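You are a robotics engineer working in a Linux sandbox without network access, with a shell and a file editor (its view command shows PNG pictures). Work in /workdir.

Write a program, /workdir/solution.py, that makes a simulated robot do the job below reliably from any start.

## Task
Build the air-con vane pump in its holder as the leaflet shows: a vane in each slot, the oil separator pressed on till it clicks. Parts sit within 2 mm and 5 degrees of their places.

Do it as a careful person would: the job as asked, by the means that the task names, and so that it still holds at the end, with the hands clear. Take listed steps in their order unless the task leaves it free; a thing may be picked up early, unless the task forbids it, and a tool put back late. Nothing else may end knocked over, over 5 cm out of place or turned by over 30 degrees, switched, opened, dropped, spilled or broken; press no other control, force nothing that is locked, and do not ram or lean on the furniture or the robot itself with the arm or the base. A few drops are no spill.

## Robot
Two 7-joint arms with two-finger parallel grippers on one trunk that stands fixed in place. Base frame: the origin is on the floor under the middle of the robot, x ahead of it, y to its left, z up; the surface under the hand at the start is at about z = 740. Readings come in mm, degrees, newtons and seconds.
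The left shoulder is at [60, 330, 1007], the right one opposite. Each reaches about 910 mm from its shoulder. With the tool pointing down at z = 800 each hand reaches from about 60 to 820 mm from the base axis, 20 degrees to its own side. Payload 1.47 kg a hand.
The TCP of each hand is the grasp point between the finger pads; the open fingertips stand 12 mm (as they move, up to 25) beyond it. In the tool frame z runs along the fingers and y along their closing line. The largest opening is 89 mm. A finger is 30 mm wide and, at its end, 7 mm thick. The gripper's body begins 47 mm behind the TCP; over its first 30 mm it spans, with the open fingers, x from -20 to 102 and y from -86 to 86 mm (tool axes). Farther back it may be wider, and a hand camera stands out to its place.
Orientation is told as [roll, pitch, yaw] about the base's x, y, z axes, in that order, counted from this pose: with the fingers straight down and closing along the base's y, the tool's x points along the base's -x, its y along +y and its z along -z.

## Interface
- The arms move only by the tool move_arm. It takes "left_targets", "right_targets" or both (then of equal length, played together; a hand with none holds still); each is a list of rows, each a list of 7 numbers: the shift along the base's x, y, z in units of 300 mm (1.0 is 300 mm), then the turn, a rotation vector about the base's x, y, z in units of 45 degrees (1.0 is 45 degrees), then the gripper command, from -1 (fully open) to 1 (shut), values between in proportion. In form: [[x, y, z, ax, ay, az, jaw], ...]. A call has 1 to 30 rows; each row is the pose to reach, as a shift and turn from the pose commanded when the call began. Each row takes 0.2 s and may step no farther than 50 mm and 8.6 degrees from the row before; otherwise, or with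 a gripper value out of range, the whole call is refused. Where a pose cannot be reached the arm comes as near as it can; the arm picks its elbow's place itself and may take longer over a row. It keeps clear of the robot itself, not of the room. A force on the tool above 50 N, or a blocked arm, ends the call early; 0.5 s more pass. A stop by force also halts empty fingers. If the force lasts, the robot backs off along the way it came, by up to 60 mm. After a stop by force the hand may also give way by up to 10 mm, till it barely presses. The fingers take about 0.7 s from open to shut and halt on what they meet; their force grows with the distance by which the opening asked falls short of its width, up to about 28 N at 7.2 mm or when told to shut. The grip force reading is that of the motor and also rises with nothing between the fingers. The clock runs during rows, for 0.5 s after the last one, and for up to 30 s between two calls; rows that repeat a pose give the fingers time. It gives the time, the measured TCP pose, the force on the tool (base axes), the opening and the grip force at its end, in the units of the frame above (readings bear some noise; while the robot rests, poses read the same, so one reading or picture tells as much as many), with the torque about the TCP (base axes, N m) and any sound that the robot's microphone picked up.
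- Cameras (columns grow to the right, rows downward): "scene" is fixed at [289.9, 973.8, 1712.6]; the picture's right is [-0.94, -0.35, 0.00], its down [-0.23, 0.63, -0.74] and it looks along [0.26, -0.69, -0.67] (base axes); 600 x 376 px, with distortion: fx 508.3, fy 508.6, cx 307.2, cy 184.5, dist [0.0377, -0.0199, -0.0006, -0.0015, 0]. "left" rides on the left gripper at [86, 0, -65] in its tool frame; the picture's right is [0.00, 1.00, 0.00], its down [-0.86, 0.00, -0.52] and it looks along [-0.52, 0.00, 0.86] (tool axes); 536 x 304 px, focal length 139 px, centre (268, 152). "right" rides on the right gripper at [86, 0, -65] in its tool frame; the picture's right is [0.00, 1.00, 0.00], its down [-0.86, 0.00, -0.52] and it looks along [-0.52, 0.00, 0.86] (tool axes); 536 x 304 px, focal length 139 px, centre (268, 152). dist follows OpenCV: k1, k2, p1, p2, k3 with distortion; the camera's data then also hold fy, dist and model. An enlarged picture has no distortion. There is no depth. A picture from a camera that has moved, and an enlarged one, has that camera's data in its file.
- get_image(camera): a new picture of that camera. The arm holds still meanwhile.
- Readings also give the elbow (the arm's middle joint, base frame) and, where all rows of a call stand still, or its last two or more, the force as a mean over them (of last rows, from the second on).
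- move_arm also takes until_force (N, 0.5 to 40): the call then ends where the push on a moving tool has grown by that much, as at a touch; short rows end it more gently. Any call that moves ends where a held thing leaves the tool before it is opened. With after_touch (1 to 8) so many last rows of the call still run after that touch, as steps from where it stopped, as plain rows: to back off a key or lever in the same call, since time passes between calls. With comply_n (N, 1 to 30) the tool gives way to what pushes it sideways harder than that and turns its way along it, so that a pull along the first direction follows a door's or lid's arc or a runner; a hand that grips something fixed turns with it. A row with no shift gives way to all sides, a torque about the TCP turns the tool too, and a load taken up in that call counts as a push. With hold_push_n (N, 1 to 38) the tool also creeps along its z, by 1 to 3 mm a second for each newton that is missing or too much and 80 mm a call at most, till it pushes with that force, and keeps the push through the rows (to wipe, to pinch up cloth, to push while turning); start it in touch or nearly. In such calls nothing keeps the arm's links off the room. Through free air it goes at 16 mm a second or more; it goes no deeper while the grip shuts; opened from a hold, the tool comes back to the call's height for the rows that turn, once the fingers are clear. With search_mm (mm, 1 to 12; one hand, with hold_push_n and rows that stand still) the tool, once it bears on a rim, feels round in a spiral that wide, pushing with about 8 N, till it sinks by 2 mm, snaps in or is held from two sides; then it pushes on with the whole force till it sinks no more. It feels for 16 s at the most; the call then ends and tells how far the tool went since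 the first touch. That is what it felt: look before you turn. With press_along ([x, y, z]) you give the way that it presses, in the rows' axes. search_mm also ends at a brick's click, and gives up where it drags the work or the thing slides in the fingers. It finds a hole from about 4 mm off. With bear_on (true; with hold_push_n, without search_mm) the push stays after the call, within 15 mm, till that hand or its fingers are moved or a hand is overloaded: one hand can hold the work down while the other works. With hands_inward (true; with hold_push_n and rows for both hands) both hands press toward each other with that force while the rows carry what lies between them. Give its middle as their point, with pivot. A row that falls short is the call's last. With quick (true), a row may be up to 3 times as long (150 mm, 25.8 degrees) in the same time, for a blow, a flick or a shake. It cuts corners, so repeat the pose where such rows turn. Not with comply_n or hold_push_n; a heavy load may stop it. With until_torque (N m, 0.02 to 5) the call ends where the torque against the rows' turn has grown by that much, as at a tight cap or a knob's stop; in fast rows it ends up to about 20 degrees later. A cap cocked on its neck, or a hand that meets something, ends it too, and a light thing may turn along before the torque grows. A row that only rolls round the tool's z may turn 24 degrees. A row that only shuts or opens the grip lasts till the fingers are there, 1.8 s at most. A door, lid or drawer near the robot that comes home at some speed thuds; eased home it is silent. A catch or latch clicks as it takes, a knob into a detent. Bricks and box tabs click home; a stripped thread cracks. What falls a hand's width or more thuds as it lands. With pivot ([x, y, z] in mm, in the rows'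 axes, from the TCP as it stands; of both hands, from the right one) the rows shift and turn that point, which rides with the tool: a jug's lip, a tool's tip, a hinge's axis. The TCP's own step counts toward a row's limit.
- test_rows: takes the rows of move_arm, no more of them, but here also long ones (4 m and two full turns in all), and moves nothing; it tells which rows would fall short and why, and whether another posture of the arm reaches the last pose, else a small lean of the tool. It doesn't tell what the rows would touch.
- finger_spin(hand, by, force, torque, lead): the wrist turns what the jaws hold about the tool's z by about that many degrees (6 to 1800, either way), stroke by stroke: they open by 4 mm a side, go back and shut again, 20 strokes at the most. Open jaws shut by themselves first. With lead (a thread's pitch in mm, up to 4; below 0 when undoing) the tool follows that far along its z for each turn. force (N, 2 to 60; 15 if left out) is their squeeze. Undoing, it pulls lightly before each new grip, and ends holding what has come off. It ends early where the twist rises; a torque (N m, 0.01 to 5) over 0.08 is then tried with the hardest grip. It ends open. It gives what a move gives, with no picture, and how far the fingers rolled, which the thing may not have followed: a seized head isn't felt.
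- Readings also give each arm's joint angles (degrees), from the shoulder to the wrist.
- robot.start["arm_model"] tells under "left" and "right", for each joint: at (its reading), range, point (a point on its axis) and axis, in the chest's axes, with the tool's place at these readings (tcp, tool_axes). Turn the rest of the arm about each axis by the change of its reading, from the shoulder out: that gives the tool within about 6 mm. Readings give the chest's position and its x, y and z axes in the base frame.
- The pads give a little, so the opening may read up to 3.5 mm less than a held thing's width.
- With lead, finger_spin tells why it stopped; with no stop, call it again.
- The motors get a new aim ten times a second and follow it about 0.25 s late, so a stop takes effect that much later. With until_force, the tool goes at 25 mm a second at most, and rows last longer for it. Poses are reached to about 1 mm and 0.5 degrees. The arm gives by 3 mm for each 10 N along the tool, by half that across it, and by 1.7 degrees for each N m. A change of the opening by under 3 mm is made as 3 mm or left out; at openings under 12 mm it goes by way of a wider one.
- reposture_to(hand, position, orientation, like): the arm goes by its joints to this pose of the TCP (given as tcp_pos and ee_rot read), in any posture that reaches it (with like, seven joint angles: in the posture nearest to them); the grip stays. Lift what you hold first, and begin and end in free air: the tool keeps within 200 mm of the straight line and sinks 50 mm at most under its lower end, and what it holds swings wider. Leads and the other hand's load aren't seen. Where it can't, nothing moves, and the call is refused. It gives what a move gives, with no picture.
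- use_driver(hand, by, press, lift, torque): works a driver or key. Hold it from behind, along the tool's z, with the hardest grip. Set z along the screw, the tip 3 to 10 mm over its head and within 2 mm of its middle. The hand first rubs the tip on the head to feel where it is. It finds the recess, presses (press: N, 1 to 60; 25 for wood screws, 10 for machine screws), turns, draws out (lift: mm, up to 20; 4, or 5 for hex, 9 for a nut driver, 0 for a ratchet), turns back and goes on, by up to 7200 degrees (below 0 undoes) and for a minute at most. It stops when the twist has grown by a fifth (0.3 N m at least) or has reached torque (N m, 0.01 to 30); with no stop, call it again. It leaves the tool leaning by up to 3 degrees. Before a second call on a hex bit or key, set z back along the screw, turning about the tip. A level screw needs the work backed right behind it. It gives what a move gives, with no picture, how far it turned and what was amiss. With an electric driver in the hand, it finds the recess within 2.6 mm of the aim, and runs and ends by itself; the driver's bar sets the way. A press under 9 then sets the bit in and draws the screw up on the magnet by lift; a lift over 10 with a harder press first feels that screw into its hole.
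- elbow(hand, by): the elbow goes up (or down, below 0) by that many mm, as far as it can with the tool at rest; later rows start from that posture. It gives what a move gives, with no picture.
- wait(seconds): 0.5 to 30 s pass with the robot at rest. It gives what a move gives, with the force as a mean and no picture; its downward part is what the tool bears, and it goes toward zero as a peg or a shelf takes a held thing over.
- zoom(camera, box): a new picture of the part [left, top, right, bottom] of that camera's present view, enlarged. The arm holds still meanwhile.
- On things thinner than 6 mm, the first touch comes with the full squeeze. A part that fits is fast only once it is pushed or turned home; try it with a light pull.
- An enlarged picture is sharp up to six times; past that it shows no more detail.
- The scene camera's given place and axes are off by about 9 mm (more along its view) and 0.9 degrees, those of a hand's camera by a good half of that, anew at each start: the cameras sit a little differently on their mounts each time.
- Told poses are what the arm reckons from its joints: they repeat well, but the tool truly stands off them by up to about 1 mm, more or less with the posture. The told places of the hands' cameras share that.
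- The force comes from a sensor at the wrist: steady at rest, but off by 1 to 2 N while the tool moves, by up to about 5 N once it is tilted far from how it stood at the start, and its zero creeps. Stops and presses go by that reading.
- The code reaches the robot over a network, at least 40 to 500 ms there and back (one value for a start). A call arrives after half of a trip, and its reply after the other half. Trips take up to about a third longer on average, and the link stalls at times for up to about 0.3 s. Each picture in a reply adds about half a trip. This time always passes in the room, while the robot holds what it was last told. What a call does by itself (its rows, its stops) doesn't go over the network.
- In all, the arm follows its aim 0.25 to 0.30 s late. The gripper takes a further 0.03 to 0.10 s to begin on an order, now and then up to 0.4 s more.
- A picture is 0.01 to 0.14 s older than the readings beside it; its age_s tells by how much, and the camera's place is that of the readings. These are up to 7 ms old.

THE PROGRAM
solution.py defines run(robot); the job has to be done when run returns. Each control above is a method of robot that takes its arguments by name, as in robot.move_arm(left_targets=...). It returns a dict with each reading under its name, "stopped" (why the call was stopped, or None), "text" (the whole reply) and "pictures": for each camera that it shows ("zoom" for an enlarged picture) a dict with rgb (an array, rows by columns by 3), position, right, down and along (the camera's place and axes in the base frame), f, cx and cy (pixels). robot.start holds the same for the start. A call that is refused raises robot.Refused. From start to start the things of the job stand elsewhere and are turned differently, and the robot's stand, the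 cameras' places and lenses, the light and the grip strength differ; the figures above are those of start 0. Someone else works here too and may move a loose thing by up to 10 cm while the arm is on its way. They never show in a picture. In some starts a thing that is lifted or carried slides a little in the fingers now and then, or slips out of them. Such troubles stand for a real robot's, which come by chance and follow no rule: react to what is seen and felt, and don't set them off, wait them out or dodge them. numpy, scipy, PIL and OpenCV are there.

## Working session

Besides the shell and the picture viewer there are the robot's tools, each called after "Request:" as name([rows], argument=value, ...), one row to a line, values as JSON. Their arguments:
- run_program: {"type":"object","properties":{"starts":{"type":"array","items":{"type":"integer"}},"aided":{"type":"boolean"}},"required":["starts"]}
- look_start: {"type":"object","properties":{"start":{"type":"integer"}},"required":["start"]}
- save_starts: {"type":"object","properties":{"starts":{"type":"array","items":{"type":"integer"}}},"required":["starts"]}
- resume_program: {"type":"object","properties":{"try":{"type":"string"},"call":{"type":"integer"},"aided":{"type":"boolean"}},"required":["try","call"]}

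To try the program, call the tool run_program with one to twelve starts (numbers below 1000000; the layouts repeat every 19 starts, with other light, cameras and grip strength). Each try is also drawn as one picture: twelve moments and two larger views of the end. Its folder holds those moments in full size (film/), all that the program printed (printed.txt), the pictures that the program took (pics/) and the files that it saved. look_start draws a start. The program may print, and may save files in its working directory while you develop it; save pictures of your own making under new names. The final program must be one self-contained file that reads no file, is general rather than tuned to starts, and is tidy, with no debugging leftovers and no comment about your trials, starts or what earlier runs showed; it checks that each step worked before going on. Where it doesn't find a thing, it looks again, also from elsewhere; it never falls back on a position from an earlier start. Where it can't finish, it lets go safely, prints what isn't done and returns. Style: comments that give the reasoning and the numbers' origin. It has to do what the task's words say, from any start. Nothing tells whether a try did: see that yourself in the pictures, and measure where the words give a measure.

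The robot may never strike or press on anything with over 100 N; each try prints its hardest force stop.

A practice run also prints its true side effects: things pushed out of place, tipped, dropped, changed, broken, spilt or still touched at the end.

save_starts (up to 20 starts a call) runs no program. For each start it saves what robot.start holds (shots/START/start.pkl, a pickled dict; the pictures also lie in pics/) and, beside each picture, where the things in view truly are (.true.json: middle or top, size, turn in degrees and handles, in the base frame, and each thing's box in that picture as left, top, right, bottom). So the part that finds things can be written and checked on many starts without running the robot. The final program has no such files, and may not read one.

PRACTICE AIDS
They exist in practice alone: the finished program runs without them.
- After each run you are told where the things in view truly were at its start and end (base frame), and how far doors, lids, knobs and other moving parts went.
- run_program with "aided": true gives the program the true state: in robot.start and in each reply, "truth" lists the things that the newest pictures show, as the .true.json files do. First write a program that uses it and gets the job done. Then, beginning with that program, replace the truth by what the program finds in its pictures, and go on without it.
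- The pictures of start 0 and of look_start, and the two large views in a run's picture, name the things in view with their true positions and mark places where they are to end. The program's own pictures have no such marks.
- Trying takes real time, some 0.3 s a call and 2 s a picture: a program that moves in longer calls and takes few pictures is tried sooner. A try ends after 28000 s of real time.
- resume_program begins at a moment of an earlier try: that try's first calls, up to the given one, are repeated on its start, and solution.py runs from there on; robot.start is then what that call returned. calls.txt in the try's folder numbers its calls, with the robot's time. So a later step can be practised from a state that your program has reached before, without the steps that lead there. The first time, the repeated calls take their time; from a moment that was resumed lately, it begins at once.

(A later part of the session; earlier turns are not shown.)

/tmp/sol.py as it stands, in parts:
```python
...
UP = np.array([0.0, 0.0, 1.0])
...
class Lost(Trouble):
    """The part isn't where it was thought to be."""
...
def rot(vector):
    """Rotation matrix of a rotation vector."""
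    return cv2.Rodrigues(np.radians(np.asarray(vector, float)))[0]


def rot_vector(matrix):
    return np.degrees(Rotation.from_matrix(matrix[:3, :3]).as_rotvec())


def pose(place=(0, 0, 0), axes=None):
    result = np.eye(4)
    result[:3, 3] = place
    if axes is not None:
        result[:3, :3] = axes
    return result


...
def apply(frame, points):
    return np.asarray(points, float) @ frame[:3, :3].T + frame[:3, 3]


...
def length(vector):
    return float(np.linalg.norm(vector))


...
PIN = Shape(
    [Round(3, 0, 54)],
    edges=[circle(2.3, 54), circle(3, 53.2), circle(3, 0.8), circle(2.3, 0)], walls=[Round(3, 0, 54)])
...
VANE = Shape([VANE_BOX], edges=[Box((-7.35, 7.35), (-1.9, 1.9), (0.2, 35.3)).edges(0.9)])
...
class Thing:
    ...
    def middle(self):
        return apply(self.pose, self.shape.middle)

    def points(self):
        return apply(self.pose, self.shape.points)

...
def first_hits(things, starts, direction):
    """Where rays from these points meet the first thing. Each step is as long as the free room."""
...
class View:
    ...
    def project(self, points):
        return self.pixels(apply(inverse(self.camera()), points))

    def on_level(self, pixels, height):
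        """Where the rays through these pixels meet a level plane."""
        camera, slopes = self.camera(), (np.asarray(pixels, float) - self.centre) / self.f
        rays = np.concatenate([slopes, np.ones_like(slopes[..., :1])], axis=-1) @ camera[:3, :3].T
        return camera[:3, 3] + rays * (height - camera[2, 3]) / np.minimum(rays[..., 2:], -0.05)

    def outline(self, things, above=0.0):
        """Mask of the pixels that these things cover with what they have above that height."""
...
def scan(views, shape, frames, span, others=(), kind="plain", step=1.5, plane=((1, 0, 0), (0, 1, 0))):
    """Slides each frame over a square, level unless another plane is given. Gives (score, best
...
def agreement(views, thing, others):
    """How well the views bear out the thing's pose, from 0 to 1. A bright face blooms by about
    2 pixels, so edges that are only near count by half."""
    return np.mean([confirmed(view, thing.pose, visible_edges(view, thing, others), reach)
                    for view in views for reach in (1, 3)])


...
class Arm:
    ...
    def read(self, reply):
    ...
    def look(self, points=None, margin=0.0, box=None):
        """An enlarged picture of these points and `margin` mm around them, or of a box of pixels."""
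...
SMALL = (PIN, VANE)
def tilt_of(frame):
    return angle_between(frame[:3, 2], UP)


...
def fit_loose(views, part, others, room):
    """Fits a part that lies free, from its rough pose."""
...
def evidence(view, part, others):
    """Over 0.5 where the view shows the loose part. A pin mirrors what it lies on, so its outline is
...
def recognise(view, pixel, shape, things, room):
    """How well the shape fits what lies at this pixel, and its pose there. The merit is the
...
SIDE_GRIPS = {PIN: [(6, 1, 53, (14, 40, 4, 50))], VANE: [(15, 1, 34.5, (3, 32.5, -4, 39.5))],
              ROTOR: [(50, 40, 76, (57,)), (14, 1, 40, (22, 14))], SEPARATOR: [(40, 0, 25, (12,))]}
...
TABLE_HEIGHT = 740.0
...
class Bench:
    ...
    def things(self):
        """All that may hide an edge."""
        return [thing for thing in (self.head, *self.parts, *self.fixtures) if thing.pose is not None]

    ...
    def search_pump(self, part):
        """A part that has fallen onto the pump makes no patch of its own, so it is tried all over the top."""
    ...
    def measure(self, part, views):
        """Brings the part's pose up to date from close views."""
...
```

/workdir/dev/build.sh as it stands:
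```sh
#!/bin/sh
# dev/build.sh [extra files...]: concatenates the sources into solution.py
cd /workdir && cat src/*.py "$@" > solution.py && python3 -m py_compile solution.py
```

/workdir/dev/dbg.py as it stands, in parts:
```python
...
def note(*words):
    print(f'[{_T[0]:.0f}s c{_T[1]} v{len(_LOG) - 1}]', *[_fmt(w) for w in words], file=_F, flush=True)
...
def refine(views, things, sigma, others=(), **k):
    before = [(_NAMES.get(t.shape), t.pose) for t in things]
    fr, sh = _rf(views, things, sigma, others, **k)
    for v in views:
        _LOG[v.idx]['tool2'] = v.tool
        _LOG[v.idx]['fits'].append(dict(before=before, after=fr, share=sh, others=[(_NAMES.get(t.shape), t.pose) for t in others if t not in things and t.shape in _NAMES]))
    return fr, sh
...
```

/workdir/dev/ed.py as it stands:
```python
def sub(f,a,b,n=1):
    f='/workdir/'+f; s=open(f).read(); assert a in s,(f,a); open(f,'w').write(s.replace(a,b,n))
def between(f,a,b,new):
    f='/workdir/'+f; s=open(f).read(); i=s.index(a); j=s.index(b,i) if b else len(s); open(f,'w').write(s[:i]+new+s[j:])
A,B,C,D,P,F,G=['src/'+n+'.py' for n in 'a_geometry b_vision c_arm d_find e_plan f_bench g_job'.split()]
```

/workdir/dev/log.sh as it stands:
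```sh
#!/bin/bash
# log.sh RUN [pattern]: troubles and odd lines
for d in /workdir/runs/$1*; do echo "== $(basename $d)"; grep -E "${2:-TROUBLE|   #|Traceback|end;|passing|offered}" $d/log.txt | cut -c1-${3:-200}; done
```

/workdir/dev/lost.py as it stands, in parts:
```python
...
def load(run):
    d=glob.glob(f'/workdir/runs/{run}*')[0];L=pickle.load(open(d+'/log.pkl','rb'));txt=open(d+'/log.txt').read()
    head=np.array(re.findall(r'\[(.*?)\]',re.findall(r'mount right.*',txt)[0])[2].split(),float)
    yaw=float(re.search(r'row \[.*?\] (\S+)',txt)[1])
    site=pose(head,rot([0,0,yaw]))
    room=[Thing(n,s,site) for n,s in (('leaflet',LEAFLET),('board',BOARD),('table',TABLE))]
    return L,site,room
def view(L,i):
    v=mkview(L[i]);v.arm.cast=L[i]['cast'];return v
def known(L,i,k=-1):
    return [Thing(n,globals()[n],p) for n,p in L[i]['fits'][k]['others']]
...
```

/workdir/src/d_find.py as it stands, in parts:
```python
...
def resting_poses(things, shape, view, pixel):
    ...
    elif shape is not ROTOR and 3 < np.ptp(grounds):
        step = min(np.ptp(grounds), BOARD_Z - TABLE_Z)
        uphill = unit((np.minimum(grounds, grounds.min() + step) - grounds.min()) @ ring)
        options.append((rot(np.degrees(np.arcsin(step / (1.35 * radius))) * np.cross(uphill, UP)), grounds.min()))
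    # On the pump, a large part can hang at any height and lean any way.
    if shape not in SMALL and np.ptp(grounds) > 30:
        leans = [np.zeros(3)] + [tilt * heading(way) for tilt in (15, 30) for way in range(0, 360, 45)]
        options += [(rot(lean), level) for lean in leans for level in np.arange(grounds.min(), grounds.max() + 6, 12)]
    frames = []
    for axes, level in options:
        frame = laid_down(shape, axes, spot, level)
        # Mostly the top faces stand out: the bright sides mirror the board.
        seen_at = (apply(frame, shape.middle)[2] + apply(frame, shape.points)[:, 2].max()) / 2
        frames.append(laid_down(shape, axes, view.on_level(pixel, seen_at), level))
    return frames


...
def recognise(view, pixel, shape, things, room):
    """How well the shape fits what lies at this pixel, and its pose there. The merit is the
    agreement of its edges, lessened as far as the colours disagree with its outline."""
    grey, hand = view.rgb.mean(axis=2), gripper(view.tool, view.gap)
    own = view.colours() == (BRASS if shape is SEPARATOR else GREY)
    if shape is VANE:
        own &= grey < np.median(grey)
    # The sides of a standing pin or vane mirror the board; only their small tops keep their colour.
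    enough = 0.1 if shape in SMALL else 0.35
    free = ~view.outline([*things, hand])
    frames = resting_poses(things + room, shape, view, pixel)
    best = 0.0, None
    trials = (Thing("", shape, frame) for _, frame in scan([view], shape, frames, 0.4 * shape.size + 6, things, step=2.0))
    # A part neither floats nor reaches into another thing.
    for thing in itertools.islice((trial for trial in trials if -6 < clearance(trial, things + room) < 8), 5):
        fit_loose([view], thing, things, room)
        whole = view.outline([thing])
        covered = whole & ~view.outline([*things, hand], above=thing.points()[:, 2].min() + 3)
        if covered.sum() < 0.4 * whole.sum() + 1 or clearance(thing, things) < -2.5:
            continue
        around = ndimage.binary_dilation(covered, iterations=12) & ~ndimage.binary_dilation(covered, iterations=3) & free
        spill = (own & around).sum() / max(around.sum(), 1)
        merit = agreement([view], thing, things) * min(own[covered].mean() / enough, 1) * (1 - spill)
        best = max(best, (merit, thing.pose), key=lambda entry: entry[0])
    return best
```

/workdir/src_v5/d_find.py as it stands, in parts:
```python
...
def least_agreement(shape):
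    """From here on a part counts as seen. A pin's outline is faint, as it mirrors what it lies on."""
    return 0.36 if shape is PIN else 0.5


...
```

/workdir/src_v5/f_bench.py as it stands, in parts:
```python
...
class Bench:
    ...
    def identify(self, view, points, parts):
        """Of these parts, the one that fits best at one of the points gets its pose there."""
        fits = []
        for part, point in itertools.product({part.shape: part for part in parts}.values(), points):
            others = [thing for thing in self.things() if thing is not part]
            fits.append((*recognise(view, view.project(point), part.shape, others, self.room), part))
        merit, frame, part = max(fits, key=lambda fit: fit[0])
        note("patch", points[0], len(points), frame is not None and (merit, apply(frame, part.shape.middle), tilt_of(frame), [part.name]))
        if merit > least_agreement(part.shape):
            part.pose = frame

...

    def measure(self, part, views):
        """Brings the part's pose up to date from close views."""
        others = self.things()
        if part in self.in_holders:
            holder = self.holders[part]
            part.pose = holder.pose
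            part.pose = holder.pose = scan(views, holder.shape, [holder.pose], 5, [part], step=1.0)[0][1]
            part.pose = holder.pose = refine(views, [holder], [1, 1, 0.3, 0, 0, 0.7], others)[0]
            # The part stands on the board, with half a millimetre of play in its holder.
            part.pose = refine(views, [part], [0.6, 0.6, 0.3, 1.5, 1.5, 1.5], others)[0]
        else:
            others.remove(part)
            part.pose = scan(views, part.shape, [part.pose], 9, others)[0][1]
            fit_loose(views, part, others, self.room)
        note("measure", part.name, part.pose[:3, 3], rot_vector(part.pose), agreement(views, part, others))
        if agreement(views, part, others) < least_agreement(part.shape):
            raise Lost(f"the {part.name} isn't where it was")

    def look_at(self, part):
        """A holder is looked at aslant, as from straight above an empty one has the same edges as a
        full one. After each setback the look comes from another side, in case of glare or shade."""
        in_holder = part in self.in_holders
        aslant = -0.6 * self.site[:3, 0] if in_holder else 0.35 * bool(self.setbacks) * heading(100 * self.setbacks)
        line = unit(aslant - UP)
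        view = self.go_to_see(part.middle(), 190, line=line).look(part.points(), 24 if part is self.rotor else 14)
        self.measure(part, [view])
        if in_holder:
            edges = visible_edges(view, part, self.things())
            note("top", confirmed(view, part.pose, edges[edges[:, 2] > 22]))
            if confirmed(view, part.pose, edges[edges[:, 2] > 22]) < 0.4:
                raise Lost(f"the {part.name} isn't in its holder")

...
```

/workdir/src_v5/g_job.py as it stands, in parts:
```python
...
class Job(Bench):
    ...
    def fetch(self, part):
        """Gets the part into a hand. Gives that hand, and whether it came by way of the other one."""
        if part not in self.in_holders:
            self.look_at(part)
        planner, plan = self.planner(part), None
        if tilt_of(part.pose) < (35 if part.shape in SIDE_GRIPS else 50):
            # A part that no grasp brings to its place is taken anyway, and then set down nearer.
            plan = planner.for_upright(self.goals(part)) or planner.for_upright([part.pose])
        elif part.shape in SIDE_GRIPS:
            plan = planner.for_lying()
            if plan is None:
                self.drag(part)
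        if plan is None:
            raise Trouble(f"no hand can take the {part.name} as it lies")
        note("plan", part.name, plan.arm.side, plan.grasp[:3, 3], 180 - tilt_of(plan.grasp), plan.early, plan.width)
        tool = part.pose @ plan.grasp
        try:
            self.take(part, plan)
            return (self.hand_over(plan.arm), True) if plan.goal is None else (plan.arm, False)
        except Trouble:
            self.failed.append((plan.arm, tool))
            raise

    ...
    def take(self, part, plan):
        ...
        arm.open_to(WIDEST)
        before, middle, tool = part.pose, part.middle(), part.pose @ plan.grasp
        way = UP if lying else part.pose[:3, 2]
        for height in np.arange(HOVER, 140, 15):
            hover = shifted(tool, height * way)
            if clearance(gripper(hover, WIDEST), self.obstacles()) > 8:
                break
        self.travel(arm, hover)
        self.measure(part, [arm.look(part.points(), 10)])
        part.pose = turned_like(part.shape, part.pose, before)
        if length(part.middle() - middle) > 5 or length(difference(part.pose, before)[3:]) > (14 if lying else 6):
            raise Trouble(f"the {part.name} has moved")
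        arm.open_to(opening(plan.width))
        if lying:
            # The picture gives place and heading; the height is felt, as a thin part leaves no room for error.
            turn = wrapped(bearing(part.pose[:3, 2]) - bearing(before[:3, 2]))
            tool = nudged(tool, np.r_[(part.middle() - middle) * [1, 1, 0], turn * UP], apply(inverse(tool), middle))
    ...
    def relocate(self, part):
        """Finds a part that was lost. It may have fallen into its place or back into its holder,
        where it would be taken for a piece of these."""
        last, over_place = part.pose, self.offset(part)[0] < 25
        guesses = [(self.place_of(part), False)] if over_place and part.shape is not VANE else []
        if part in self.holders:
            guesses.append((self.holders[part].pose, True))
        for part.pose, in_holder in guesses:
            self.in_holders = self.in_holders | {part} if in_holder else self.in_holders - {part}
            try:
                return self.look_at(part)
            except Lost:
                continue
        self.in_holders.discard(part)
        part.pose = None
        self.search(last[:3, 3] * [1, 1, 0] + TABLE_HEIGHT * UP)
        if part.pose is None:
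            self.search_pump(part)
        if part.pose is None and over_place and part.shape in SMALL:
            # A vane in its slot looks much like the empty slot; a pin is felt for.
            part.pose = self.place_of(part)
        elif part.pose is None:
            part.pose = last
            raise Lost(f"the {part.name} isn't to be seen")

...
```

```bash
cd /workdir; python3 - <<'EOF'
exec(open('/workdir/dev/ed.py').read())
sub(D,'''    frames = []
    for axes, level in options:''','''    # The top of a pin or vane that stands on the pump shows against the board beyond it.
    if shape in SMALL:
        sight = np.array([view.on_level(pixel, behind[2] + height) for height in range(30, 170, 8)])
        under = first_hits(things, sight, -UP)[:, 2]
        for level in {round(level) for level in under[sight[:, 2] - under < 2 * shape.middle[2]]} - levels:
            options += [(rot([0, 0, yaw]), level) for yaw in (range(0, 180, 15) if shape is VANE else [0])]
    frames = []
    for axes, level in options:''')
sub(D,"merit = agreement([view], thing, things) * min","merit = evidence(view, thing, things) * min")
sub(D,'''    """How well the shape fits what lies at this pixel, and its pose there. The merit is the
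    agreement of its edges, lessened as far as the colours disagree with its outline."""''','''    """How well the shape fits what lies at this pixel, and its pose there. The merit is the
    evidence of its edges, lessened as far as the colours disagree with its outline."""''')
sub(F,"if merit > least_agreement(part.shape):","if merit > 0.5:")
between(F,'    def measure(self, part, views):','    def look_at','''    def measure(self, part, view):
        """Brings the part's pose up to date from a close view."""
        views, others = [view], [thing for thing in self.things() if thing is not part]
        if part in self.in_holders:
            holder = self.holders[part]
            part.pose = holder.pose
            part.pose = holder.pose = scan(views, holder.shape, [holder.pose], 5, [part], step=1.0)[0][1]
            part.pose = holder.pose = refine(views, [holder], [1, 1, 0.3, 0, 0, 0.7], [part, *others])[0]
            # The part stands on the board, with half a millimetre of play in its holder.
            part.pose = refine(views, [part], [0.6, 0.6, 0.3, 1.5, 1.5, 1.5], others)[0]
            seen = agreement(views, part, others)
        else:
            part.pose = scan(views, part.shape, [part.pose], 9, others)[0][1]
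            fit_loose(views, part, others, self.room)
            seen = evidence(view, part, others)
        note("measure", part.name, part.pose[:3, 3], rot_vector(part.pose), seen)
        if seen < 0.5:
            raise Lost(f"the {part.name} isn't where it was")

''')
sub(F,"self.measure(part, [view])","self.measure(part, view)")
sub(G,"self.measure(part, [arm.look(part.points(), 10)])","self.measure(part, arm.look(part.points(), 10))")
sub(G,'''        part.pose = None
        self.search(last[:3, 3] * [1, 1, 0] + TABLE_HEIGHT * UP)
        if part.pose is None:
            self.search_pump(part)
''','''        part.pose = None
        searches = [lambda: self.search(last[:3, 3] * [1, 1, 0] + TABLE_HEIGHT * UP), lambda: self.search_pump(part)]
        over_pump = length((last[:3, 3] - self.head.pose[:3, 3])[:2]) < 50
        for search in searches[::-1] if over_pump else searches:
            if part.pose is None:
                search()
''')
EOF
grep -n "least_agreement" src/*.py; dev/build.sh dev/dbg.py
cat > dev/t97.py <<'EOF'
exec(open('/workdir/dev/lost.py').read().split("if __name__")[0])
for run,i in (('022_start97',39),('022_start97',47),('022_start97',80),('022_start98',91),('022_start98',76),('022_start102',35),('022_start105',33),('022_start106',39)):
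    L,site,room=load(run);txt=open(f'/workdir/runs/{run}/log.txt').read()
    p=np.array(re.search(rf" v{i}\] patch \[(.*?)\]",txt)[1].split(),float)
    v=view(L,i);t0=time.time();m,fr=recognise(v,v.project(p),PIN,known(L,i),room)
    print(run,i,m,None if fr is None else (apply(fr,PIN.middle),tilt_of(fr)),time.time()-t0)
EOF
python3 dev/t97.py
```

```text
022_start97 39 0.9738584005832672 (array([629.87, 100.17, 824.97]), 0.0) 1.3830451965332031
022_start97 47 0.9859168076515198 (array([629.79,  99.85, 824.96]), 0.0) 1.3635504245758057
022_start97 80 0.9634608789869534 (array([630.25, 100.62, 824.99]), 0.0) 1.3945105075836182
022_start98 91 0.0820790889233433 (array([643.69, -19.66, 784.93]), 89.99999999999993) 1.699338436126709
022_start98 76 0.0 None 1.6595094203948975
022_start102 35 0.0 None 1.3728346824645996
022_start105 33 0.5368236477738335 (array([647.76, 114.46, 754.83]), 89.99999999999997) 1.421623706817627
022_start106 39 0.6200209182775488 (array([541.58, 143.55, 754.46]), 90.00000000000028) 1.7703912258148193
```

```bash
cd /workdir; python3 - <<'EOF'
exec(open('/workdir/dev/ed.py').read())
sub(G,"(35 if part.shape in SIDE_GRIPS else 50)","(35 if part.shape in SIDE_GRIPS else 70)")
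EOF
dev/build.sh dev/dbg.py
```

```text
(no output)
```

Request:
run_program(starts=[107,108,109,110,111,112,113,114,115,116,117,118])

```text
start 107: the program ran to its end; ended at 1054 s after 673 calls; force stops 0; side effects: none; picture: runs/025_start107/film.png
truly, at the start (base frame, mm): dowel pin middle [527.0, 155.0, 779.0], turned -90.0 degrees; dowel pin middle [582.0, 155.0, 779.0], turned -90.0 degrees; oval-bore cylinder middle [461.0, 64.0, 767.0], turned -60.0 degrees; slotted rotor middle [733.0, 204.0, 799.0], turned -131.0 degrees; sliding vane middle [547.0, -60.0, 770.0], turned -90.0 degrees; sliding vane middle [547.0, -98.0, 770.0], turned -90.0 degrees; sliding vane middle [547.0, -136.0, 770.0], turned -90.0 degrees; sliding vane middle [547.0, -174.0, 770.0], turned -90.0 degrees; sliding vane middle [547.0, -212.0, 770.0], turned -90.0 degrees; compressor rear plate middle [472.0, -130.0, 764.0], turned 17.0 degrees; oil separator middle [647.0, 138.0, 770.0], turned 167.0 degrees; compressor front head middle [597.0, 40.0, 776.0], turned -90.0 degrees; red work board middle [627.0, 40.0, 766.0], turned -90.0 degrees
truly, at the end (base frame, mm): dowel pin middle [560.0, 40.0, 817.0], turned 59.0 degrees; dowel pin middle [636.0, 40.0, 816.0], turned -105.0 degrees; oval-bore cylinder middle [598.0, 40.0, 816.0], turned -90.0 degrees; slotted rotor middle [598.0, 40.0, 805.0], turned -163.0 degrees; sliding vane middle [615.0, 34.0, 816.0], turned -19.0 degrees; sliding vane middle [609.0, 55.0, 816.0], turned -127.0 degrees; sliding vane middle [588.0, 54.0, 816.0], turned -55.0 degrees; sliding vane middle [581.0, 35.0, 816.0], turned 17.0 degrees; sliding vane middle [597.0, 21.0, 816.0], turned -91.0 degrees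; compressor rear plate middle [597.0, 40.0, 847.0], turned 89.0 degrees; oil separator middle [597.0, 40.0, 864.0], turned 167.0 degrees; yellow patch lead middle [555.0, 790.0, 742.0]; yellow banana plug middle [688.0, 764.0, 746.0], turned 90.0 degrees
The pump is built.

start 108: the program ran to its end; ended at 943 s after 587 calls; force stops 0; side effects: none; picture: runs/025_start108/film.png
truly, at the start (base frame, mm): dowel pin middle [527.0, 205.0, 779.0], turned -90.0 degrees; oval-bore cylinder middle [459.0, 308.0, 767.0], turned 160.0 degrees; slotted rotor middle [687.0, 137.0, 799.0], turned 75.0 degrees; sliding vane middle [547.0, -10.0, 770.0], turned -90.0 degrees; sliding vane middle [547.0, -48.0, 770.0], turned -90.0 degrees; sliding vane middle [547.0, -86.0, 770.0], turned -90.0 degrees; sliding vane middle [547.0, -124.0, 770.0], turned -90.0 degrees; sliding vane middle [547.0, -162.0, 770.0], turned -90.0 degrees; compressor rear plate middle [633.0, -141.0, 765.0], turned -97.0 degrees; oil separator middle [400.0, -103.0, 758.0], turned -58.0 degrees; compressor front head middle [597.0, 90.0, 776.0], turned -90.0 degrees; red work board middle [627.0, 90.0, 766.0], turned -90.0 degrees
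truly, at the end (base frame, mm): dowel pin middle [559.0, 89.0, 816.0], turned -89.0 degrees; dowel pin middle [635.0, 91.0, 816.0], turned -104.0 degrees; oval-bore cylinder middle [597.0, 90.0, 816.0], turned 91.0 degrees; slotted rotor middle [597.0, 90.0, 805.0], turned -90.0 degrees; sliding vane middle [597.0, 73.0, 816.0], turned -89.0 degrees; sliding vane middle [614.0, 85.0, 816.0], turned -17.0 degrees; sliding vane middle [607.0, 104.0, 816.0], turned -125.0 degrees; sliding vane middle [586.0, 105.0, 816.0], turned -53.0 degrees; sliding vane middle [580.0, 84.0, 816.0], turned -162.0 degrees; compressor rear plate middle [597.0, 90.0, 847.0], turned -89.0 degrees; oil separator middle [597.0, 90.0, 864.0], turned -94.0 degrees; yellow patch lead middle [555.0, 840.0, 742.0]
The pump is built.

start 109: the program ran to its end; ended at 1113 s after 670 calls; force stops 0; side effects: none; picture: runs/025_start109/film.png
truly, at the start (base frame, mm): dowel pin middle [527.0, 105.0, 779.0], turned -90.0 degrees; dowel pin middle [582.0, 105.0, 779.0], turned -90.0 degrees; oval-bore cylinder middle [695.0, 228.0, 770.0], turned 104.0 degrees; slotted rotor middle [734.0, 94.0, 799.0], turned 125.0 degrees; sliding vane middle [547.0, -110.0, 770.0], turned -90.0 degrees; sliding vane middle [547.0, -148.0, 770.0], turned -90.0 degrees; sliding vane middle [547.0, -186.0, 770.0], turned -90.0 degrees; sliding vane middle [547.0, -224.0, 770.0], turned -90.0 degrees; sliding vane middle [547.0, -262.0, 770.0], turned -90.0 degrees; compressor rear plate middle [459.0, -247.0, 762.0], turned 166.0 degrees; oil separator middle [442.0, -107.0, 758.0], turned -175.0 degrees; compressor front head middle [597.0, -10.0, 776.0], turned -90.0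 degrees; red work board middle [627.0, -10.0, 766.0], turned -90.0 degrees
truly, at the end (base frame, mm): dowel pin middle [635.0, -9.0, 816.0], turned -74.0 degrees; oval-bore cylinder middle [597.0, -9.0, 816.0], turned 91.0 degrees; slotted rotor middle [597.0, -9.0, 805.0], turned 126.0 degrees; sliding vane middle [607.0, 5.0, 816.0], turned -125.0 degrees; sliding vane middle [587.0, 4.0, 816.0], turned -53.0 degrees; sliding vane middle [580.0, -15.0, 816.0], turned -162.0 degrees; sliding vane middle [597.0, -26.0, 816.0], turned -90.0 degrees; sliding vane middle [614.0, -15.0, 816.0], turned -17.0 degrees; compressor rear plate middle [597.0, -9.0, 847.0], turned 91.0 degrees; oil separator middle [597.0, -9.0, 864.0], turned -113.0 degrees; yellow patch lead middle [556.0, 740.0, 742.0]; yellow banana plug middle [688.0, 714.0, 746.0], turned 90.0 degrees; yellow banana plug middle [688.0, 766.0, 746.0], turned 90.0 degrees
The pump is built.

start 110: the program ran to its end; ended at 795 s after 398 calls; force stops 0; side effects: none; picture: runs/025_start110/film.png
truly, at the start (base frame, mm): dowel pin middle [577.0, 105.0, 779.0], turned -90.0 degrees; dowel pin middle [632.0, 105.0, 779.0], turned -90.0 degrees; oval-bore cylinder middle [492.0, 170.0, 765.0], turned -14.0 degrees; slotted rotor middle [773.0, -143.0, 799.0], turned -107.0 degrees; sliding vane middle [597.0, -110.0, 770.0], turned -90.0 degrees; sliding vane middle [597.0, -148.0, 770.0], turned -90.0 degrees; sliding vane middle [597.0, -186.0, 770.0], turned -90.0 degrees; sliding vane middle [597.0, -224.0, 770.0], turned -90.0 degrees; sliding vane middle [597.0, -262.0, 770.0], turned -90.0 degrees; compressor rear plate middle [733.0, -303.0, 762.0],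 turned 26.0 degrees; oil separator middle [480.0, -179.0, 758.0], turned -18.0 degrees; compressor front head middle [647.0, -10.0, 776.0], turned -90.0 degrees
truly, at the end (base frame, mm): oval-bore cylinder middle [647.0, -9.0, 816.0], turned -91.0 degrees; slotted rotor middle [767.0, -131.0, 777.0], turned -166.0 degrees; sliding vane middle [597.0, -110.0, 770.0], turned -90.0 degrees; sliding vane middle [597.0, -148.0, 770.0], turned -90.0 degrees; sliding vane middle [597.0, -186.0, 770.0], turned -90.0 degrees; sliding vane middle [597.0, -224.0, 770.0], turned -90.0 degrees; sliding vane middle [597.0, -262.0, 770.0], turned -90.0 degrees; compressor rear plate middle [733.0, -303.0, 762.0], turned 26.0 degrees; oil separator middle [480.0, -179.0, 758.0], turned -18.0 degrees; yellow patch lead middle [605.0, 740.0, 742.0]; yellow banana plug middle [738.0, 714.0, 746.0], turned 90.0 degrees
Stopped: the rotor couldn't be fitted.
Not fitted: rotor, vane 1, vane 2, vane 3, vane 4, vane 5, rear plate, oil separator.

start 111: the program ran to its end; ended at 908 s after 539 calls; force stops 0; side effects: none; picture: runs/025_start111/film.png
truly, at the start (base frame, mm): dowel pin middle [527.0, 205.0, 779.0], turned -90.0 degrees; dowel pin middle [582.0, 205.0, 779.0], turned -90.0 degrees; oval-bore cylinder middle [497.0, 341.0, 770.0], turned -151.0 degrees; slotted rotor middle [494.0, -12.0, 799.0], turned 91.0 degrees; sliding vane middle [547.0, -10.0, 770.0], turned -90.0 degrees; sliding vane middle [547.0, -48.0, 770.0], turned -90.0 degrees; sliding vane middle [547.0, -86.0, 770.0], turned -90.0 degrees; sliding vane middle [547.0, -124.0, 770.0], turned -90.0 degrees; sliding vane middle [547.0, -162.0, 770.0], turned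 -90.0 degrees; compressor rear plate middle [465.0, -181.0, 763.0], turned 14.0 degrees; oil separator middle [654.0, -41.0, 770.0], turned 170.0 degrees; compressor front head middle [597.0, 90.0, 776.0], turned -90.0 degrees; red work board middle [627.0, 90.0, 766.0], turned -90.0 degrees
truly, at the end (base frame, mm): dowel pin middle [635.0, 90.0, 816.0], turned -106.0 degrees; oval-bore cylinder middle [596.0, 90.0, 816.0], turned -91.0 degrees; slotted rotor middle [597.0, 90.0, 805.0], turned 124.0 degrees; sliding vane middle [608.0, 105.0, 816.0], turned -128.0 degrees; sliding vane middle [596.0, 73.0, 816.0], turned -92.0 degrees; sliding vane middle [613.0, 84.0, 816.0], turned -19.0 degrees; compressor rear plate middle [597.0, 90.0, 847.0], turned -91.0 degrees; oil separator middle [597.0, 90.0, 864.0], turned 154.0 degrees; yellow patch lead middle [556.0, 840.0, 742.0]
The pump is built.

start 112: the program ran to its end; ended at 980 s after 596 calls; force stops 0; side effects: none; picture: runs/025_start112/film.png
truly, at the start (base frame, mm): dowel pin middle [527.0, 205.0, 779.0], turned -90.0 degrees; dowel pin middle [582.0, 205.0, 779.0], turned -90.0 degrees; oval-bore cylinder middle [566.0, 341.0, 770.0], turned 66.0 degrees; slotted rotor middle [648.0, 186.0, 799.0], turned -11.0 degrees; sliding vane middle [547.0, -10.0, 770.0], turned -90.0 degrees; sliding vane middle [547.0, -48.0, 770.0], turned -90.0 degrees; sliding vane middle [547.0, -86.0, 770.0], turned -90.0 degrees; sliding vane middle [547.0, -124.0, 770.0], turned -90.0 degrees; sliding vane middle [547.0, -162.0, 770.0], turned -90.0 degrees; compressor rear plate middle [648.0, -195.0, 763.0], turned 52.0 degrees; oil separator middle [401.0, 48.0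, 757.0], turned 149.0 degrees; compressor front head middle [597.0, 90.0, 776.0], turned -90.0 degrees; red work board middle [627.0, 90.0, 766.0], turned -90.0 degrees
truly, at the end (base frame, mm): dowel pin middle [559.0, 90.0, 816.0], turned -89.0 degrees; dowel pin middle [635.0, 92.0, 816.0], turned -88.0 degrees; oval-bore cylinder middle [597.0, 91.0, 816.0], turned 91.0 degrees; slotted rotor middle [597.0, 91.0, 805.0], turned -19.0 degrees; sliding vane middle [607.0, 104.0, 816.0], turned -127.0 degrees; sliding vane middle [587.0, 106.0, 816.0], turned -55.0 degrees; sliding vane middle [580.0, 86.0, 816.0], turned 16.0 degrees; sliding vane middle [596.0, 73.0, 816.0], turned -91.0 degrees; sliding vane middle [613.0, 85.0, 816.0], turned -20.0 degrees; compressor rear plate middle [597.0, 91.0, 847.0], turned 92.0 degrees; oil separator middle [597.0, 91.0, 864.0], turned 132.0 degrees; yellow patch lead middle [555.0, 840.0, 742.0]
The pump is built.

start 113: the program ran to its end; ended at 884 s after 561 calls; force stops 0; side effects: none; picture: runs/025_start113/film.png
truly, at the start (base frame, mm): dowel pin middle [527.0, 55.0, 779.0], turned -90.0 degrees; dowel pin middle [582.0, 55.0, 779.0], turned -90.0 degrees; oval-bore cylinder middle [700.0, 160.0, 770.0], turned 122.0 degrees; slotted rotor middle [637.0, 45.0, 799.0], turned -165.0 degrees; sliding vane middle [547.0, -160.0, 770.0], turned -90.0 degrees; sliding vane middle [547.0, -198.0, 770.0], turned -90.0 degrees; sliding vane middle [547.0, -236.0, 770.0], turned -90.0 degrees; sliding vane middle [547.0, -274.0, 770.0], turned -90.0 degrees; sliding vane middle [547.0, -312.0, 770.0], turned -90.0 degrees; compressor rear plate middle [723.0, -211.0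, 765.0], turned -88.0 degrees; oil separator middle [595.0, -285.0, 770.0], turned 157.0 degrees; compressor front head middle [597.0, -60.0, 776.0], turned -90.0 degrees; red work board middle [627.0, -60.0, 766.0], turned -90.0 degrees
truly, at the end (base frame, mm): dowel pin middle [635.0, -61.0, 816.0], turned -107.0 degrees; oval-bore cylinder middle [597.0, -60.0, 816.0], turned 87.0 degrees; slotted rotor middle [597.0, -60.0, 805.0], turned -165.0 degrees; sliding vane middle [609.0, -45.0, 816.0], turned -130.0 degrees; sliding vane middle [588.0, -45.0, 816.0], turned -58.0 degrees; sliding vane middle [581.0, -64.0, 816.0], turned -166.0 degrees; sliding vane middle [596.0, -76.0, 816.0], turned -94.0 degrees; sliding vane middle [613.0, -66.0, 816.0], turned -22.0 degrees; compressor rear plate middle [597.0, -60.0, 847.0], turned -93.0 degrees; oil separator middle [597.0, -60.0, 864.0], turned -177.0 degrees; yellow patch lead middle [555.0, 690.0, 742.0]; yellow banana plug middle [688.0, 664.0, 746.0], turned 90.0 degrees; yellow banana plug middle [688.0, 716.0, 746.0], turned 90.0 degrees
The pump is built.

start 114: the program ran to its end; ended at 2199 s after 902 calls; force stops 0; side effects: vp rotor on the floor; picture: runs/025_start114/film.png
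truly, at the start (base frame, mm): dowel pin middle [577.0, 205.0, 779.0], turned -90.0 degrees; dowel pin middle [632.0, 205.0, 779.0], turned -90.0 degrees; oval-bore cylinder middle [702.0, 347.0, 770.0], turned -40.0 degrees; slotted rotor middle [511.0, 214.0, 787.0], turned -9.0 degrees; sliding vane middle [597.0, -10.0, 770.0], turned -90.0 degrees; sliding vane middle [597.0, -48.0, 770.0], turned -90.0 degrees; sliding vane middle [597.0, -86.0, 770.0], turned -90.0 degrees; sliding vane middle [597.0, -124.0, 770.0], turned -90.0 degrees; sliding vane middle [597.0, -162.0, 770.0], turned -90.0 degrees; compressor rear plate middle [768.0, -51.0, 765.0], turned 105.0 degrees; oil separator middle [772.0, -159.0, 770.0], turned -172.0 degrees; compressor front head middle [647.0, 90.0, 776.0], turned -90.0 degrees
truly, at the end (base frame, mm): dowel pin middle [609.0, 90.0, 816.0], turned -89.0 degrees; dowel pin middle [685.0, 91.0, 816.0], turned -75.0 degrees; oval-bore cylinder middle [646.0, 90.0, 816.0], turned -89.0 degrees; slotted rotor middle [115.0, 245.0, 25.0], turned -154.0 degrees; sliding vane middle [597.0, -10.0, 770.0], turned -90.0 degrees; sliding vane middle [597.0, -48.0, 770.0], turned -90.0 degrees; sliding vane middle [597.0, -86.0, 770.0], turned -90.0 degrees; sliding vane middle [597.0, -124.0, 770.0], turned -90.0 degrees; sliding vane middle [597.0, -162.0, 770.0], turned -90.0 degrees; compressor rear plate middle [768.0, -51.0, 765.0], turned 105.0 degrees; yellow patch lead middle [605.0, 840.0, 742.0]
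Stopped: the rotor couldn't be fitted.
Not fitted: rotor, vane 1, vane 2, vane 3, vane 4, vane 5, rear plate, oil separator.

start 115: the program ran to its end; ended at 989 s after 656 calls; force stops 0; side effects: none; picture: runs/025_start115/film.png
truly, at the start (base frame, mm): dowel pin middle [627.0, 205.0, 779.0], turned -90.0 degrees; dowel pin middle [682.0, 205.0, 779.0], turned -90.0 degrees; oval-bore cylinder middle [735.0, 358.0, 770.0], turned 78.0 degrees; slotted rotor middle [844.0, 243.0, 799.0], turned 30.0 degrees; sliding vane middle [647.0, -10.0, 770.0], turned -90.0 degrees; sliding vane middle [647.0, -48.0, 770.0], turned -90.0 degrees; sliding vane middle [647.0, -86.0, 770.0], turned -90.0 degrees; sliding vane middle [647.0, -124.0, 770.0], turned -90.0 degrees; sliding vane middle [647.0, -162.0, 770.0], turned -90.0 degrees; compressor rear plate middle [819.0, -8.0, 765.0], turned -149.0 degrees; oil separator middle [614.0, -252.0, 758.0], turned 45.0 degrees; compressor front head middle [697.0, 90.0, 776.0], turned -90.0 degrees; red work board middle [727.0, 90.0, 766.0], turned -90.0 degrees
truly, at the end (base frame, mm): dowel pin middle [659.0, 90.0, 816.0], turned -105.0 degrees; dowel pin middle [735.0, 90.0, 816.0], turned -91.0 degrees; oval-bore cylinder middle [697.0, 90.0, 816.0], turned 90.0 degrees; slotted rotor middle [697.0, 90.0, 805.0], turned -18.0 degrees; sliding vane middle [713.0, 85.0, 816.0], turned -18.0 degrees; sliding vane middle [687.0, 104.0, 816.0], turned -54.0 degrees; sliding vane middle [680.0, 85.0, 816.0], turned -162.0 degrees; sliding vane middle [697.0, 70.0, 816.0], turned -90.0 degrees; compressor rear plate middle [697.0, 90.0, 847.0], turned -90.0 degrees; oil separator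 middle [697.0, 90.0, 864.0], turned 30.0 degrees
The pump is built.

start 116: the program ran to its end; ended at 939 s after 602 calls; force stops 0; side effects: none; picture: runs/025_start116/film.png
truly, at the start (base frame, mm): dowel pin middle [527.0, 205.0, 779.0], turned -90.0 degrees; dowel pin middle [582.0, 205.0, 779.0], turned -90.0 degrees; oval-bore cylinder middle [469.0, 128.0, 768.0], turned 27.0 degrees; slotted rotor middle [747.0, 177.0, 799.0], turned -129.0 degrees; sliding vane middle [547.0, -10.0, 770.0], turned -90.0 degrees; sliding vane middle [547.0, -48.0, 770.0], turned -90.0 degrees; sliding vane middle [547.0, -86.0, 770.0], turned -90.0 degrees; sliding vane middle [547.0, -124.0, 770.0], turned -90.0 degrees; sliding vane middle [547.0, -162.0, 770.0], turned -90.0 degrees; compressor rear plate middle [474.0, -192.0, 763.0], turned 173.0 degrees; oil separator middle [666.0, -200.0, 765.0], turned 28.0 degrees; compressor front head middle [597.0, 90.0, 776.0], turned -90.0 degrees
truly, at the end (base frame, mm): dowel pin middle [635.0, 90.0, 816.0], turned -106.0 degrees; oval-bore cylinder middle [597.0, 90.0, 816.0], turned 89.0 degrees; slotted rotor middle [598.0, 90.0, 805.0], turned -164.0 degrees; compressor rear plate middle [598.0, 90.0, 847.0], turned -91.0 degrees; oil separator middle [598.0, 90.0, 864.0], turned 105.0 degrees; yellow patch lead middle [555.0, 840.0, 742.0]
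The pump is built.

start 117: the program ran to its end; ended at 1013 s after 546 calls; force stops 0; side effects: none; picture: runs/025_start117/film.png
truly, at the start (base frame, mm): dowel pin middle [577.0, 155.0, 779.0], turned -90.0 degrees; dowel pin middle [632.0, 155.0, 779.0], turned -90.0 degrees; oval-bore cylinder middle [647.0, 245.0, 770.0], turned 168.0 degrees; slotted rotor middle [782.0, 142.0, 799.0], turned -144.0 degrees; sliding vane middle [597.0, -60.0, 770.0], turned -90.0 degrees; sliding vane middle [597.0, -98.0, 770.0], turned -90.0 degrees; sliding vane middle [597.0, -136.0, 770.0], turned -90.0 degrees; sliding vane middle [597.0, -174.0, 770.0], turned -90.0 degrees; sliding vane middle [597.0, -212.0, 770.0], turned -90.0 degrees; compressor rear plate middle [524.0, -123.0, 764.0], turned -167.0 degrees; oil separator middle [617.0, -275.0, 758.0], turned -50.0 degrees; compressor front head middle [647.0, 40.0, 776.0], turned -90.0 degrees; red work board middle [677.0, 40.0, 766.0], turned -90.0 degrees
truly, at the end (base frame, mm): dowel pin middle [685.0, 39.0, 816.0], turned -106.0 degrees; oval-bore cylinder middle [647.0, 40.0, 816.0], turned 89.0 degrees; slotted rotor middle [647.0, 40.0, 805.0], turned -165.0 degrees; sliding vane middle [630.0, 35.0, 816.0], turned 15.0 degrees; sliding vane middle [646.0, 23.0, 816.0], turned -93.0 degrees; sliding vane middle [663.0, 33.0, 816.0], turned -21.0 degrees; compressor rear plate middle [647.0, 40.0, 847.0], turned -91.0 degrees; oil separator middle [647.0, 40.0, 864.0], turned -18.0 degrees; yellow patch lead middle [606.0, 790.0, 742.0]
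The pump is built.

start 118: the program ran to its end; ended at 778 s after 520 calls; force stops 0; side effects: none; picture: runs/025_start118/film.png
truly, at the start (base frame, mm): dowel pin middle [627.0, 205.0, 779.0], turned -90.0 degrees; dowel pin middle [682.0, 205.0, 779.0], turned -90.0 degrees; oval-bore cylinder middle [556.0, 34.0, 766.0], turned -137.0 degrees; slotted rotor middle [564.0, 267.0, 787.0], turned -141.0 degrees; sliding vane middle [647.0, -10.0, 770.0], turned -90.0 degrees; sliding vane middle [647.0, -48.0, 770.0], turned -90.0 degrees; sliding vane middle [647.0, -86.0, 770.0], turned -90.0 degrees; sliding vane middle [647.0, -124.0, 770.0], turned -90.0 degrees; sliding vane middle [647.0, -162.0, 770.0], turned -90.0 degrees; compressor rear plate middle [730.0, -77.0, 765.0], turned -66.0 degrees; oil separator middle [645.0, -212.0, 758.0], turned -56.0 degrees; compressor front head middle [697.0, 90.0, 776.0], turned -90.0 degrees; red work board middle [727.0, 90.0, 766.0], turned -90.0 degrees
truly, at the end (base frame, mm): dowel pin middle [735.0, 89.0, 816.0], turned -92.0 degrees; oval-bore cylinder middle [697.0, 90.0, 816.0], turned -91.0 degrees; slotted rotor middle [697.0, 90.0, 805.0], turned -166.0 degrees; sliding vane middle [708.0, 103.0, 816.0], turned -129.0 degrees; sliding vane middle [688.0, 105.0, 816.0], turned -57.0 degrees; sliding vane middle [680.0, 86.0, 816.0], turned -166.0 degrees; sliding vane middle [696.0, 71.0, 816.0], turned -93.0 degrees; compressor rear plate middle [697.0, 90.0, 847.0], turned -92.0 degrees; oil separator middle [697.0, 90.0, 864.0], turned -88.0 degrees
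The pump is built.
```

```bash
cd /workdir; dev/log.sh 025 "TROUBLE|Traceback" 130; echo; grep -A60 "inspect cylinder" runs/025_start110/log.txt | grep -v " ends " | cut -c1-170 | head -50
```

```text
== 025_start107
[279s c166 v36] TROUBLE the dowel pin 2 has slipped out of the fingers
[780s c503 v76] TROUBLE the vane 5 has slipped out of the fingers
[957s c617 v92] TROUBLE the rear plate isn't under the fingertips
== 025_start108
[421s c257 v48] TROUBLE the rotor isn't where it was
== 025_start109
[515s c311 v52] TROUBLE the fingers met something on their way to the vane 1
[591s c360 v56] TROUBLE the vane 2 has slipped out of the fingers
[631s c383 v61] TROUBLE the vane 2 can't change hands as it is held
[674s c403 v63] TROUBLE the vane 2 has slipped out of the fingers
[1007s c603 v91] TROUBLE the oil separator isn't where it was
== 025_start110
[507s c292 v51] TROUBLE the fingers didn't shut on the rotor
[544s c306 v54] TROUBLE no hand can take the rotor as it lies
[570s c315 v55] TROUBLE no hand can take the rotor as it lies
[593s c324 v56] TROUBLE no hand can take the rotor as it lies
[615s c333 v57] TROUBLE no hand can take the rotor as it lies
[640s c342 v58] TROUBLE no hand can take the rotor as it lies
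[668s c351 v59] TROUBLE no hand can take the rotor as it lies
[692s c360 v60] TROUBLE no hand can take the rotor as it lies
[713s c369 v61] TROUBLE no hand can take the rotor as it lies
[738s c378 v62] TROUBLE no hand can take the rotor as it lies
[764s c387 v63] TROUBLE no hand can take the rotor as it lies
[790s c396 v64] TROUBLE no hand can take the rotor as it lies
== 025_start111
== 025_start112
== 025_start113
== 025_start114
[200s c98 v30] TROUBLE the dowel pin 1 has slipped out of the fingers
[497s c286 v50] TROUBLE the rotor has slipped out of the fingers
[625s c343 v67] TROUBLE the rotor isn't to be seen
[793s c403 v85] TROUBLE the rotor isn't to be seen
[928s c453 v99] TROUBLE the rotor isn't to be seen
[1092s c514 v116] TROUBLE the rotor isn't to be seen
[1245s c568 v132] TROUBLE the rotor isn't to be seen
[1391s c620 v147] TROUBLE the rotor isn't to be seen
[1559s c681 v164] TROUBLE the rotor isn't to be seen
[1702s c733 v179] TROUBLE the rotor isn't to be seen
[1858s c789 v196] TROUBLE the rotor isn't to be seen
[2012s c845 v213] TROUBLE the rotor isn't to be seen
[2164s c901 v230] TROUBLE the rotor isn't to be seen
== 025_start115
[390s c248 v46] TROUBLE the cylinder has slipped out of the fingers
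== 025_start116
== 025_start117
[902s c492 v76] TROUBLE the oil separator isn't where it was
== 025_start118

[485s c279 v49] inspect cylinder [ 0.14 -0.04 -0.11  0.11 -0.01 -0.6 ] 0.77
[490s c282 v50] measure rotor [ 773.28 -142.67  752.12] [ 0.    0.   37.92] 0.70
[490s c282 v50] plan rotor right [ -3.41   1.97 107.96] 16.00 0 14
[496s c285 v51] measure rotor [ 772.76 -142.54  752.24] [-0.   -0.   37.29] 0.79
[506s c291 v51] gripped rotor 0.00 14 [-0.4  0.4  0.6]
[507s c292 v51] TROUBLE the fingers didn't shut on the rotor
[515s c299 v53] patch [ 766.43 -125.19  780.  ] 1 (0.79 [ 768.45 -130.05  777.09] 90.00 ['rotor'])
[526s c302 v54] measure rotor [ 780.13 -175.99  777.17] [-38.69 -93.95 -81.88] 0.79
[526s c302 v54] drag right 14.00 [8. 0. 0.]
[543s c305 v54] on it [ 0.14  0.49 16.41 -0.18 -0.13  0.  ]
[544s c306 v54] TROUBLE no hand can take the rotor as it lies
[553s c311 v55] measure rotor [ 778.22 -176.14  777.1 ] [-75.84 -51.25 -31.48] 0.79
[553s c311 v55] drag right 14.00 [8. 0. 0.]
[569s c314 v55] on it [-0.03 -0.05 16.37  0.11 -0.4  -0.1 ]
[570s c315 v55] TROUBLE no hand can take the rotor as it lies
[577s c320 v56] measure rotor [ 778.25 -176.35  777.06] [-80.04  60.67  78.16] 0.83
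[577s c320 v56] drag right 14.00 [8. 0. 0.]
[591s c323 v56] on it [-0.08 -0.03 16.41  0.25  0.37 -0.1 ]
[593s c324 v56] TROUBLE no hand can take the rotor as it lies
[599s c329 v57] measure rotor [ 778.33 -176.2   777.14] [-79.42  61.99  79.18] 0.87
[599s c329 v57] drag right 14.00 [8. 0. 0.]
[614s c332 v57] on it [ 0.51 -0.32 16.24 -0.21 -0.24  0.  ]
[615s c333 v57] TROUBLE no hand can take the rotor as it lies
[623s c338 v58] measure rotor [ 777.93 -176.07  777.14] [-79.53  61.71  78.91] 0.80
[623s c338 v58] drag right 14.00 [8. 0. 0.]
[639s c341 v58] on it [-0.23  0.14 16.54 -0.05  0.09  0.3 ]
[640s c342 v58] TROUBLE no hand can take the rotor as it lies
[649s c347 v59] measure rotor [ 778.18 -175.85  777.16] [-79.54  61.84  79.17] 0.84
[649s c347 v59] drag right 14.00 [8. 0. 0.]
[666s c350 v59] on it [-0.    0.27 16.42  0.09  0.05 -0.1 ]
[668s c351 v59] TROUBLE no hand can take the rotor as it lies
[676s c356 v60] measure rotor [ 778.18 -176.43  777.08] [-35.59 119.28 124.31] 0.84
[676s c356 v60] drag right 14.00 [8. 0. 0.]
[690s c359 v60] on it [-0.08 -0.43 16.3   0.04  0.14 -0.2 ]
[692s c360 v60] TROUBLE no hand can take the rotor as it lies
[698s c365 v61] measure rotor [ 778.03 -176.32  777.07] [-34.24 120.52 125.21] 0.86
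[698s c365 v61] drag right 14.00 [8. 0. 0.]
[712s c368 v61] on it [ 0.02 -0.   16.51 -0.09 -0.05  0.2 ]
[713s c369 v61] TROUBLE no hand can take the rotor as it lies
[721s c374 v62] measure rotor [ 778.23 -176.    777.13] [-33.79 120.94 125.52] 0.82
[721s c374 v62] drag right 14.00 [8. 0. 0.]
[736s c377 v62] on it [ 0.68  0.7  16.04 -0.17 -0.1   0.  ]
[738s c378 v62] TROUBLE no hand can take the rotor as it lies
[745s c383 v63] measure rotor [ 778.15 -176.38  777.06] [-35.06 -96.57 -85.21] 0.82
[745s c383 v63] drag right 14.00 [8. 0. 0.]
[763s c386 v63] on it [-0.48  0.02 16.71 -0.36  0.02 -0.2 ]
```

```bash
cd /workdir; grep "patch" runs/025_start114/log.txt | head -8| cut -c1-150; grep -A60 "inspect cylinder" runs/025_start114/log.txt | grep -v " ends " | cut -c1-220 | head -40
```

```text
[127s c75 v25] patch [765.01 -53.97 780.  ] 1 (0.96 [768.55 -51.   765.01] 0.00 ['rear plate'])
[139s c77 v26] patch [ 769.72 -158.59  780.  ] 1 (0.86 [ 772.32 -159.36  770.03] 0.00 ['oil separator'])
[163s c83 v28] patch [703.09 349.09 780.  ] 1 (0.95 [702.91 347.37 770.07] 0.00 ['cylinder'])
[175s c85 v29] patch [501.71 206.11 780.  ] 1 (0.87 [511.71 213.73 786.97] 0.00 ['rotor'])
[571s c323 v60] patch [512.13  -1.48 780.  ] 1 False
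[577s c325 v61] patch [510.48 304.38 780.  ] 1 False
[585s c327 v62] patch [511.2 127.3 780. ] 1 False
[592s c329 v63] patch [510.55 279.51 780.  ] 1 False
[468s c270 v48] inspect cylinder [-0.02  0.2   0.1   0.08 -0.27 -0.39] 0.78
[473s c273 v49] measure rotor [511.7  214.05 740.05] [-0.   -0.   62.69] 0.81
[473s c273 v49] plan rotor left [  0.     0.   104.16] 0.00 0 14
[481s c276 v50] measure rotor [511.42 213.69 740.13] [-0.   -0.   62.31] 0.80
[493s c284 v50] gripped rotor 14.00 14 [-0.2  0.2  0.3]
[495s c285 v50] lifted 14.00 [ 0.   0.1 -5.2] [-0.01  0.    0.  ]
[497s c286 v50]    # move_arm stopped in row 4 (left hand): the held thing left the tool; the commanded pose is now the measured one
[497s c286 v50] TROUBLE the rotor has slipped out of the fingers
[502s c288 v50]    # move_arm heard: thud, thud
[571s c323 v60] patch [512.13  -1.48 780.  ] 1 False
[577s c325 v61] patch [510.48 304.38 780.  ] 1 False
[585s c327 v62] patch [511.2 127.3 780. ] 1 False
[592s c329 v63] patch [510.55 279.51 780.  ] 1 False
[625s c343 v67] patch [664.99  89.92 838.18] 8 (0.39 [660.86  72.41 880.98] 11.97 ['rotor'])
[625s c343 v67] TROUBLE the rotor isn't to be seen
[733s c381 v77] patch [510.27 285.66 780.  ] 1 False
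[740s c383 v78] patch [511.99  -5.37 780.  ] 1 False
[746s c385 v79] patch [510.71 185.89 780.  ] 1 (0.00 [524.49 194.67 776.56] 90.00 ['rotor'])
[754s c387 v80] patch [511.05  85.2  780.  ] 1 False
```

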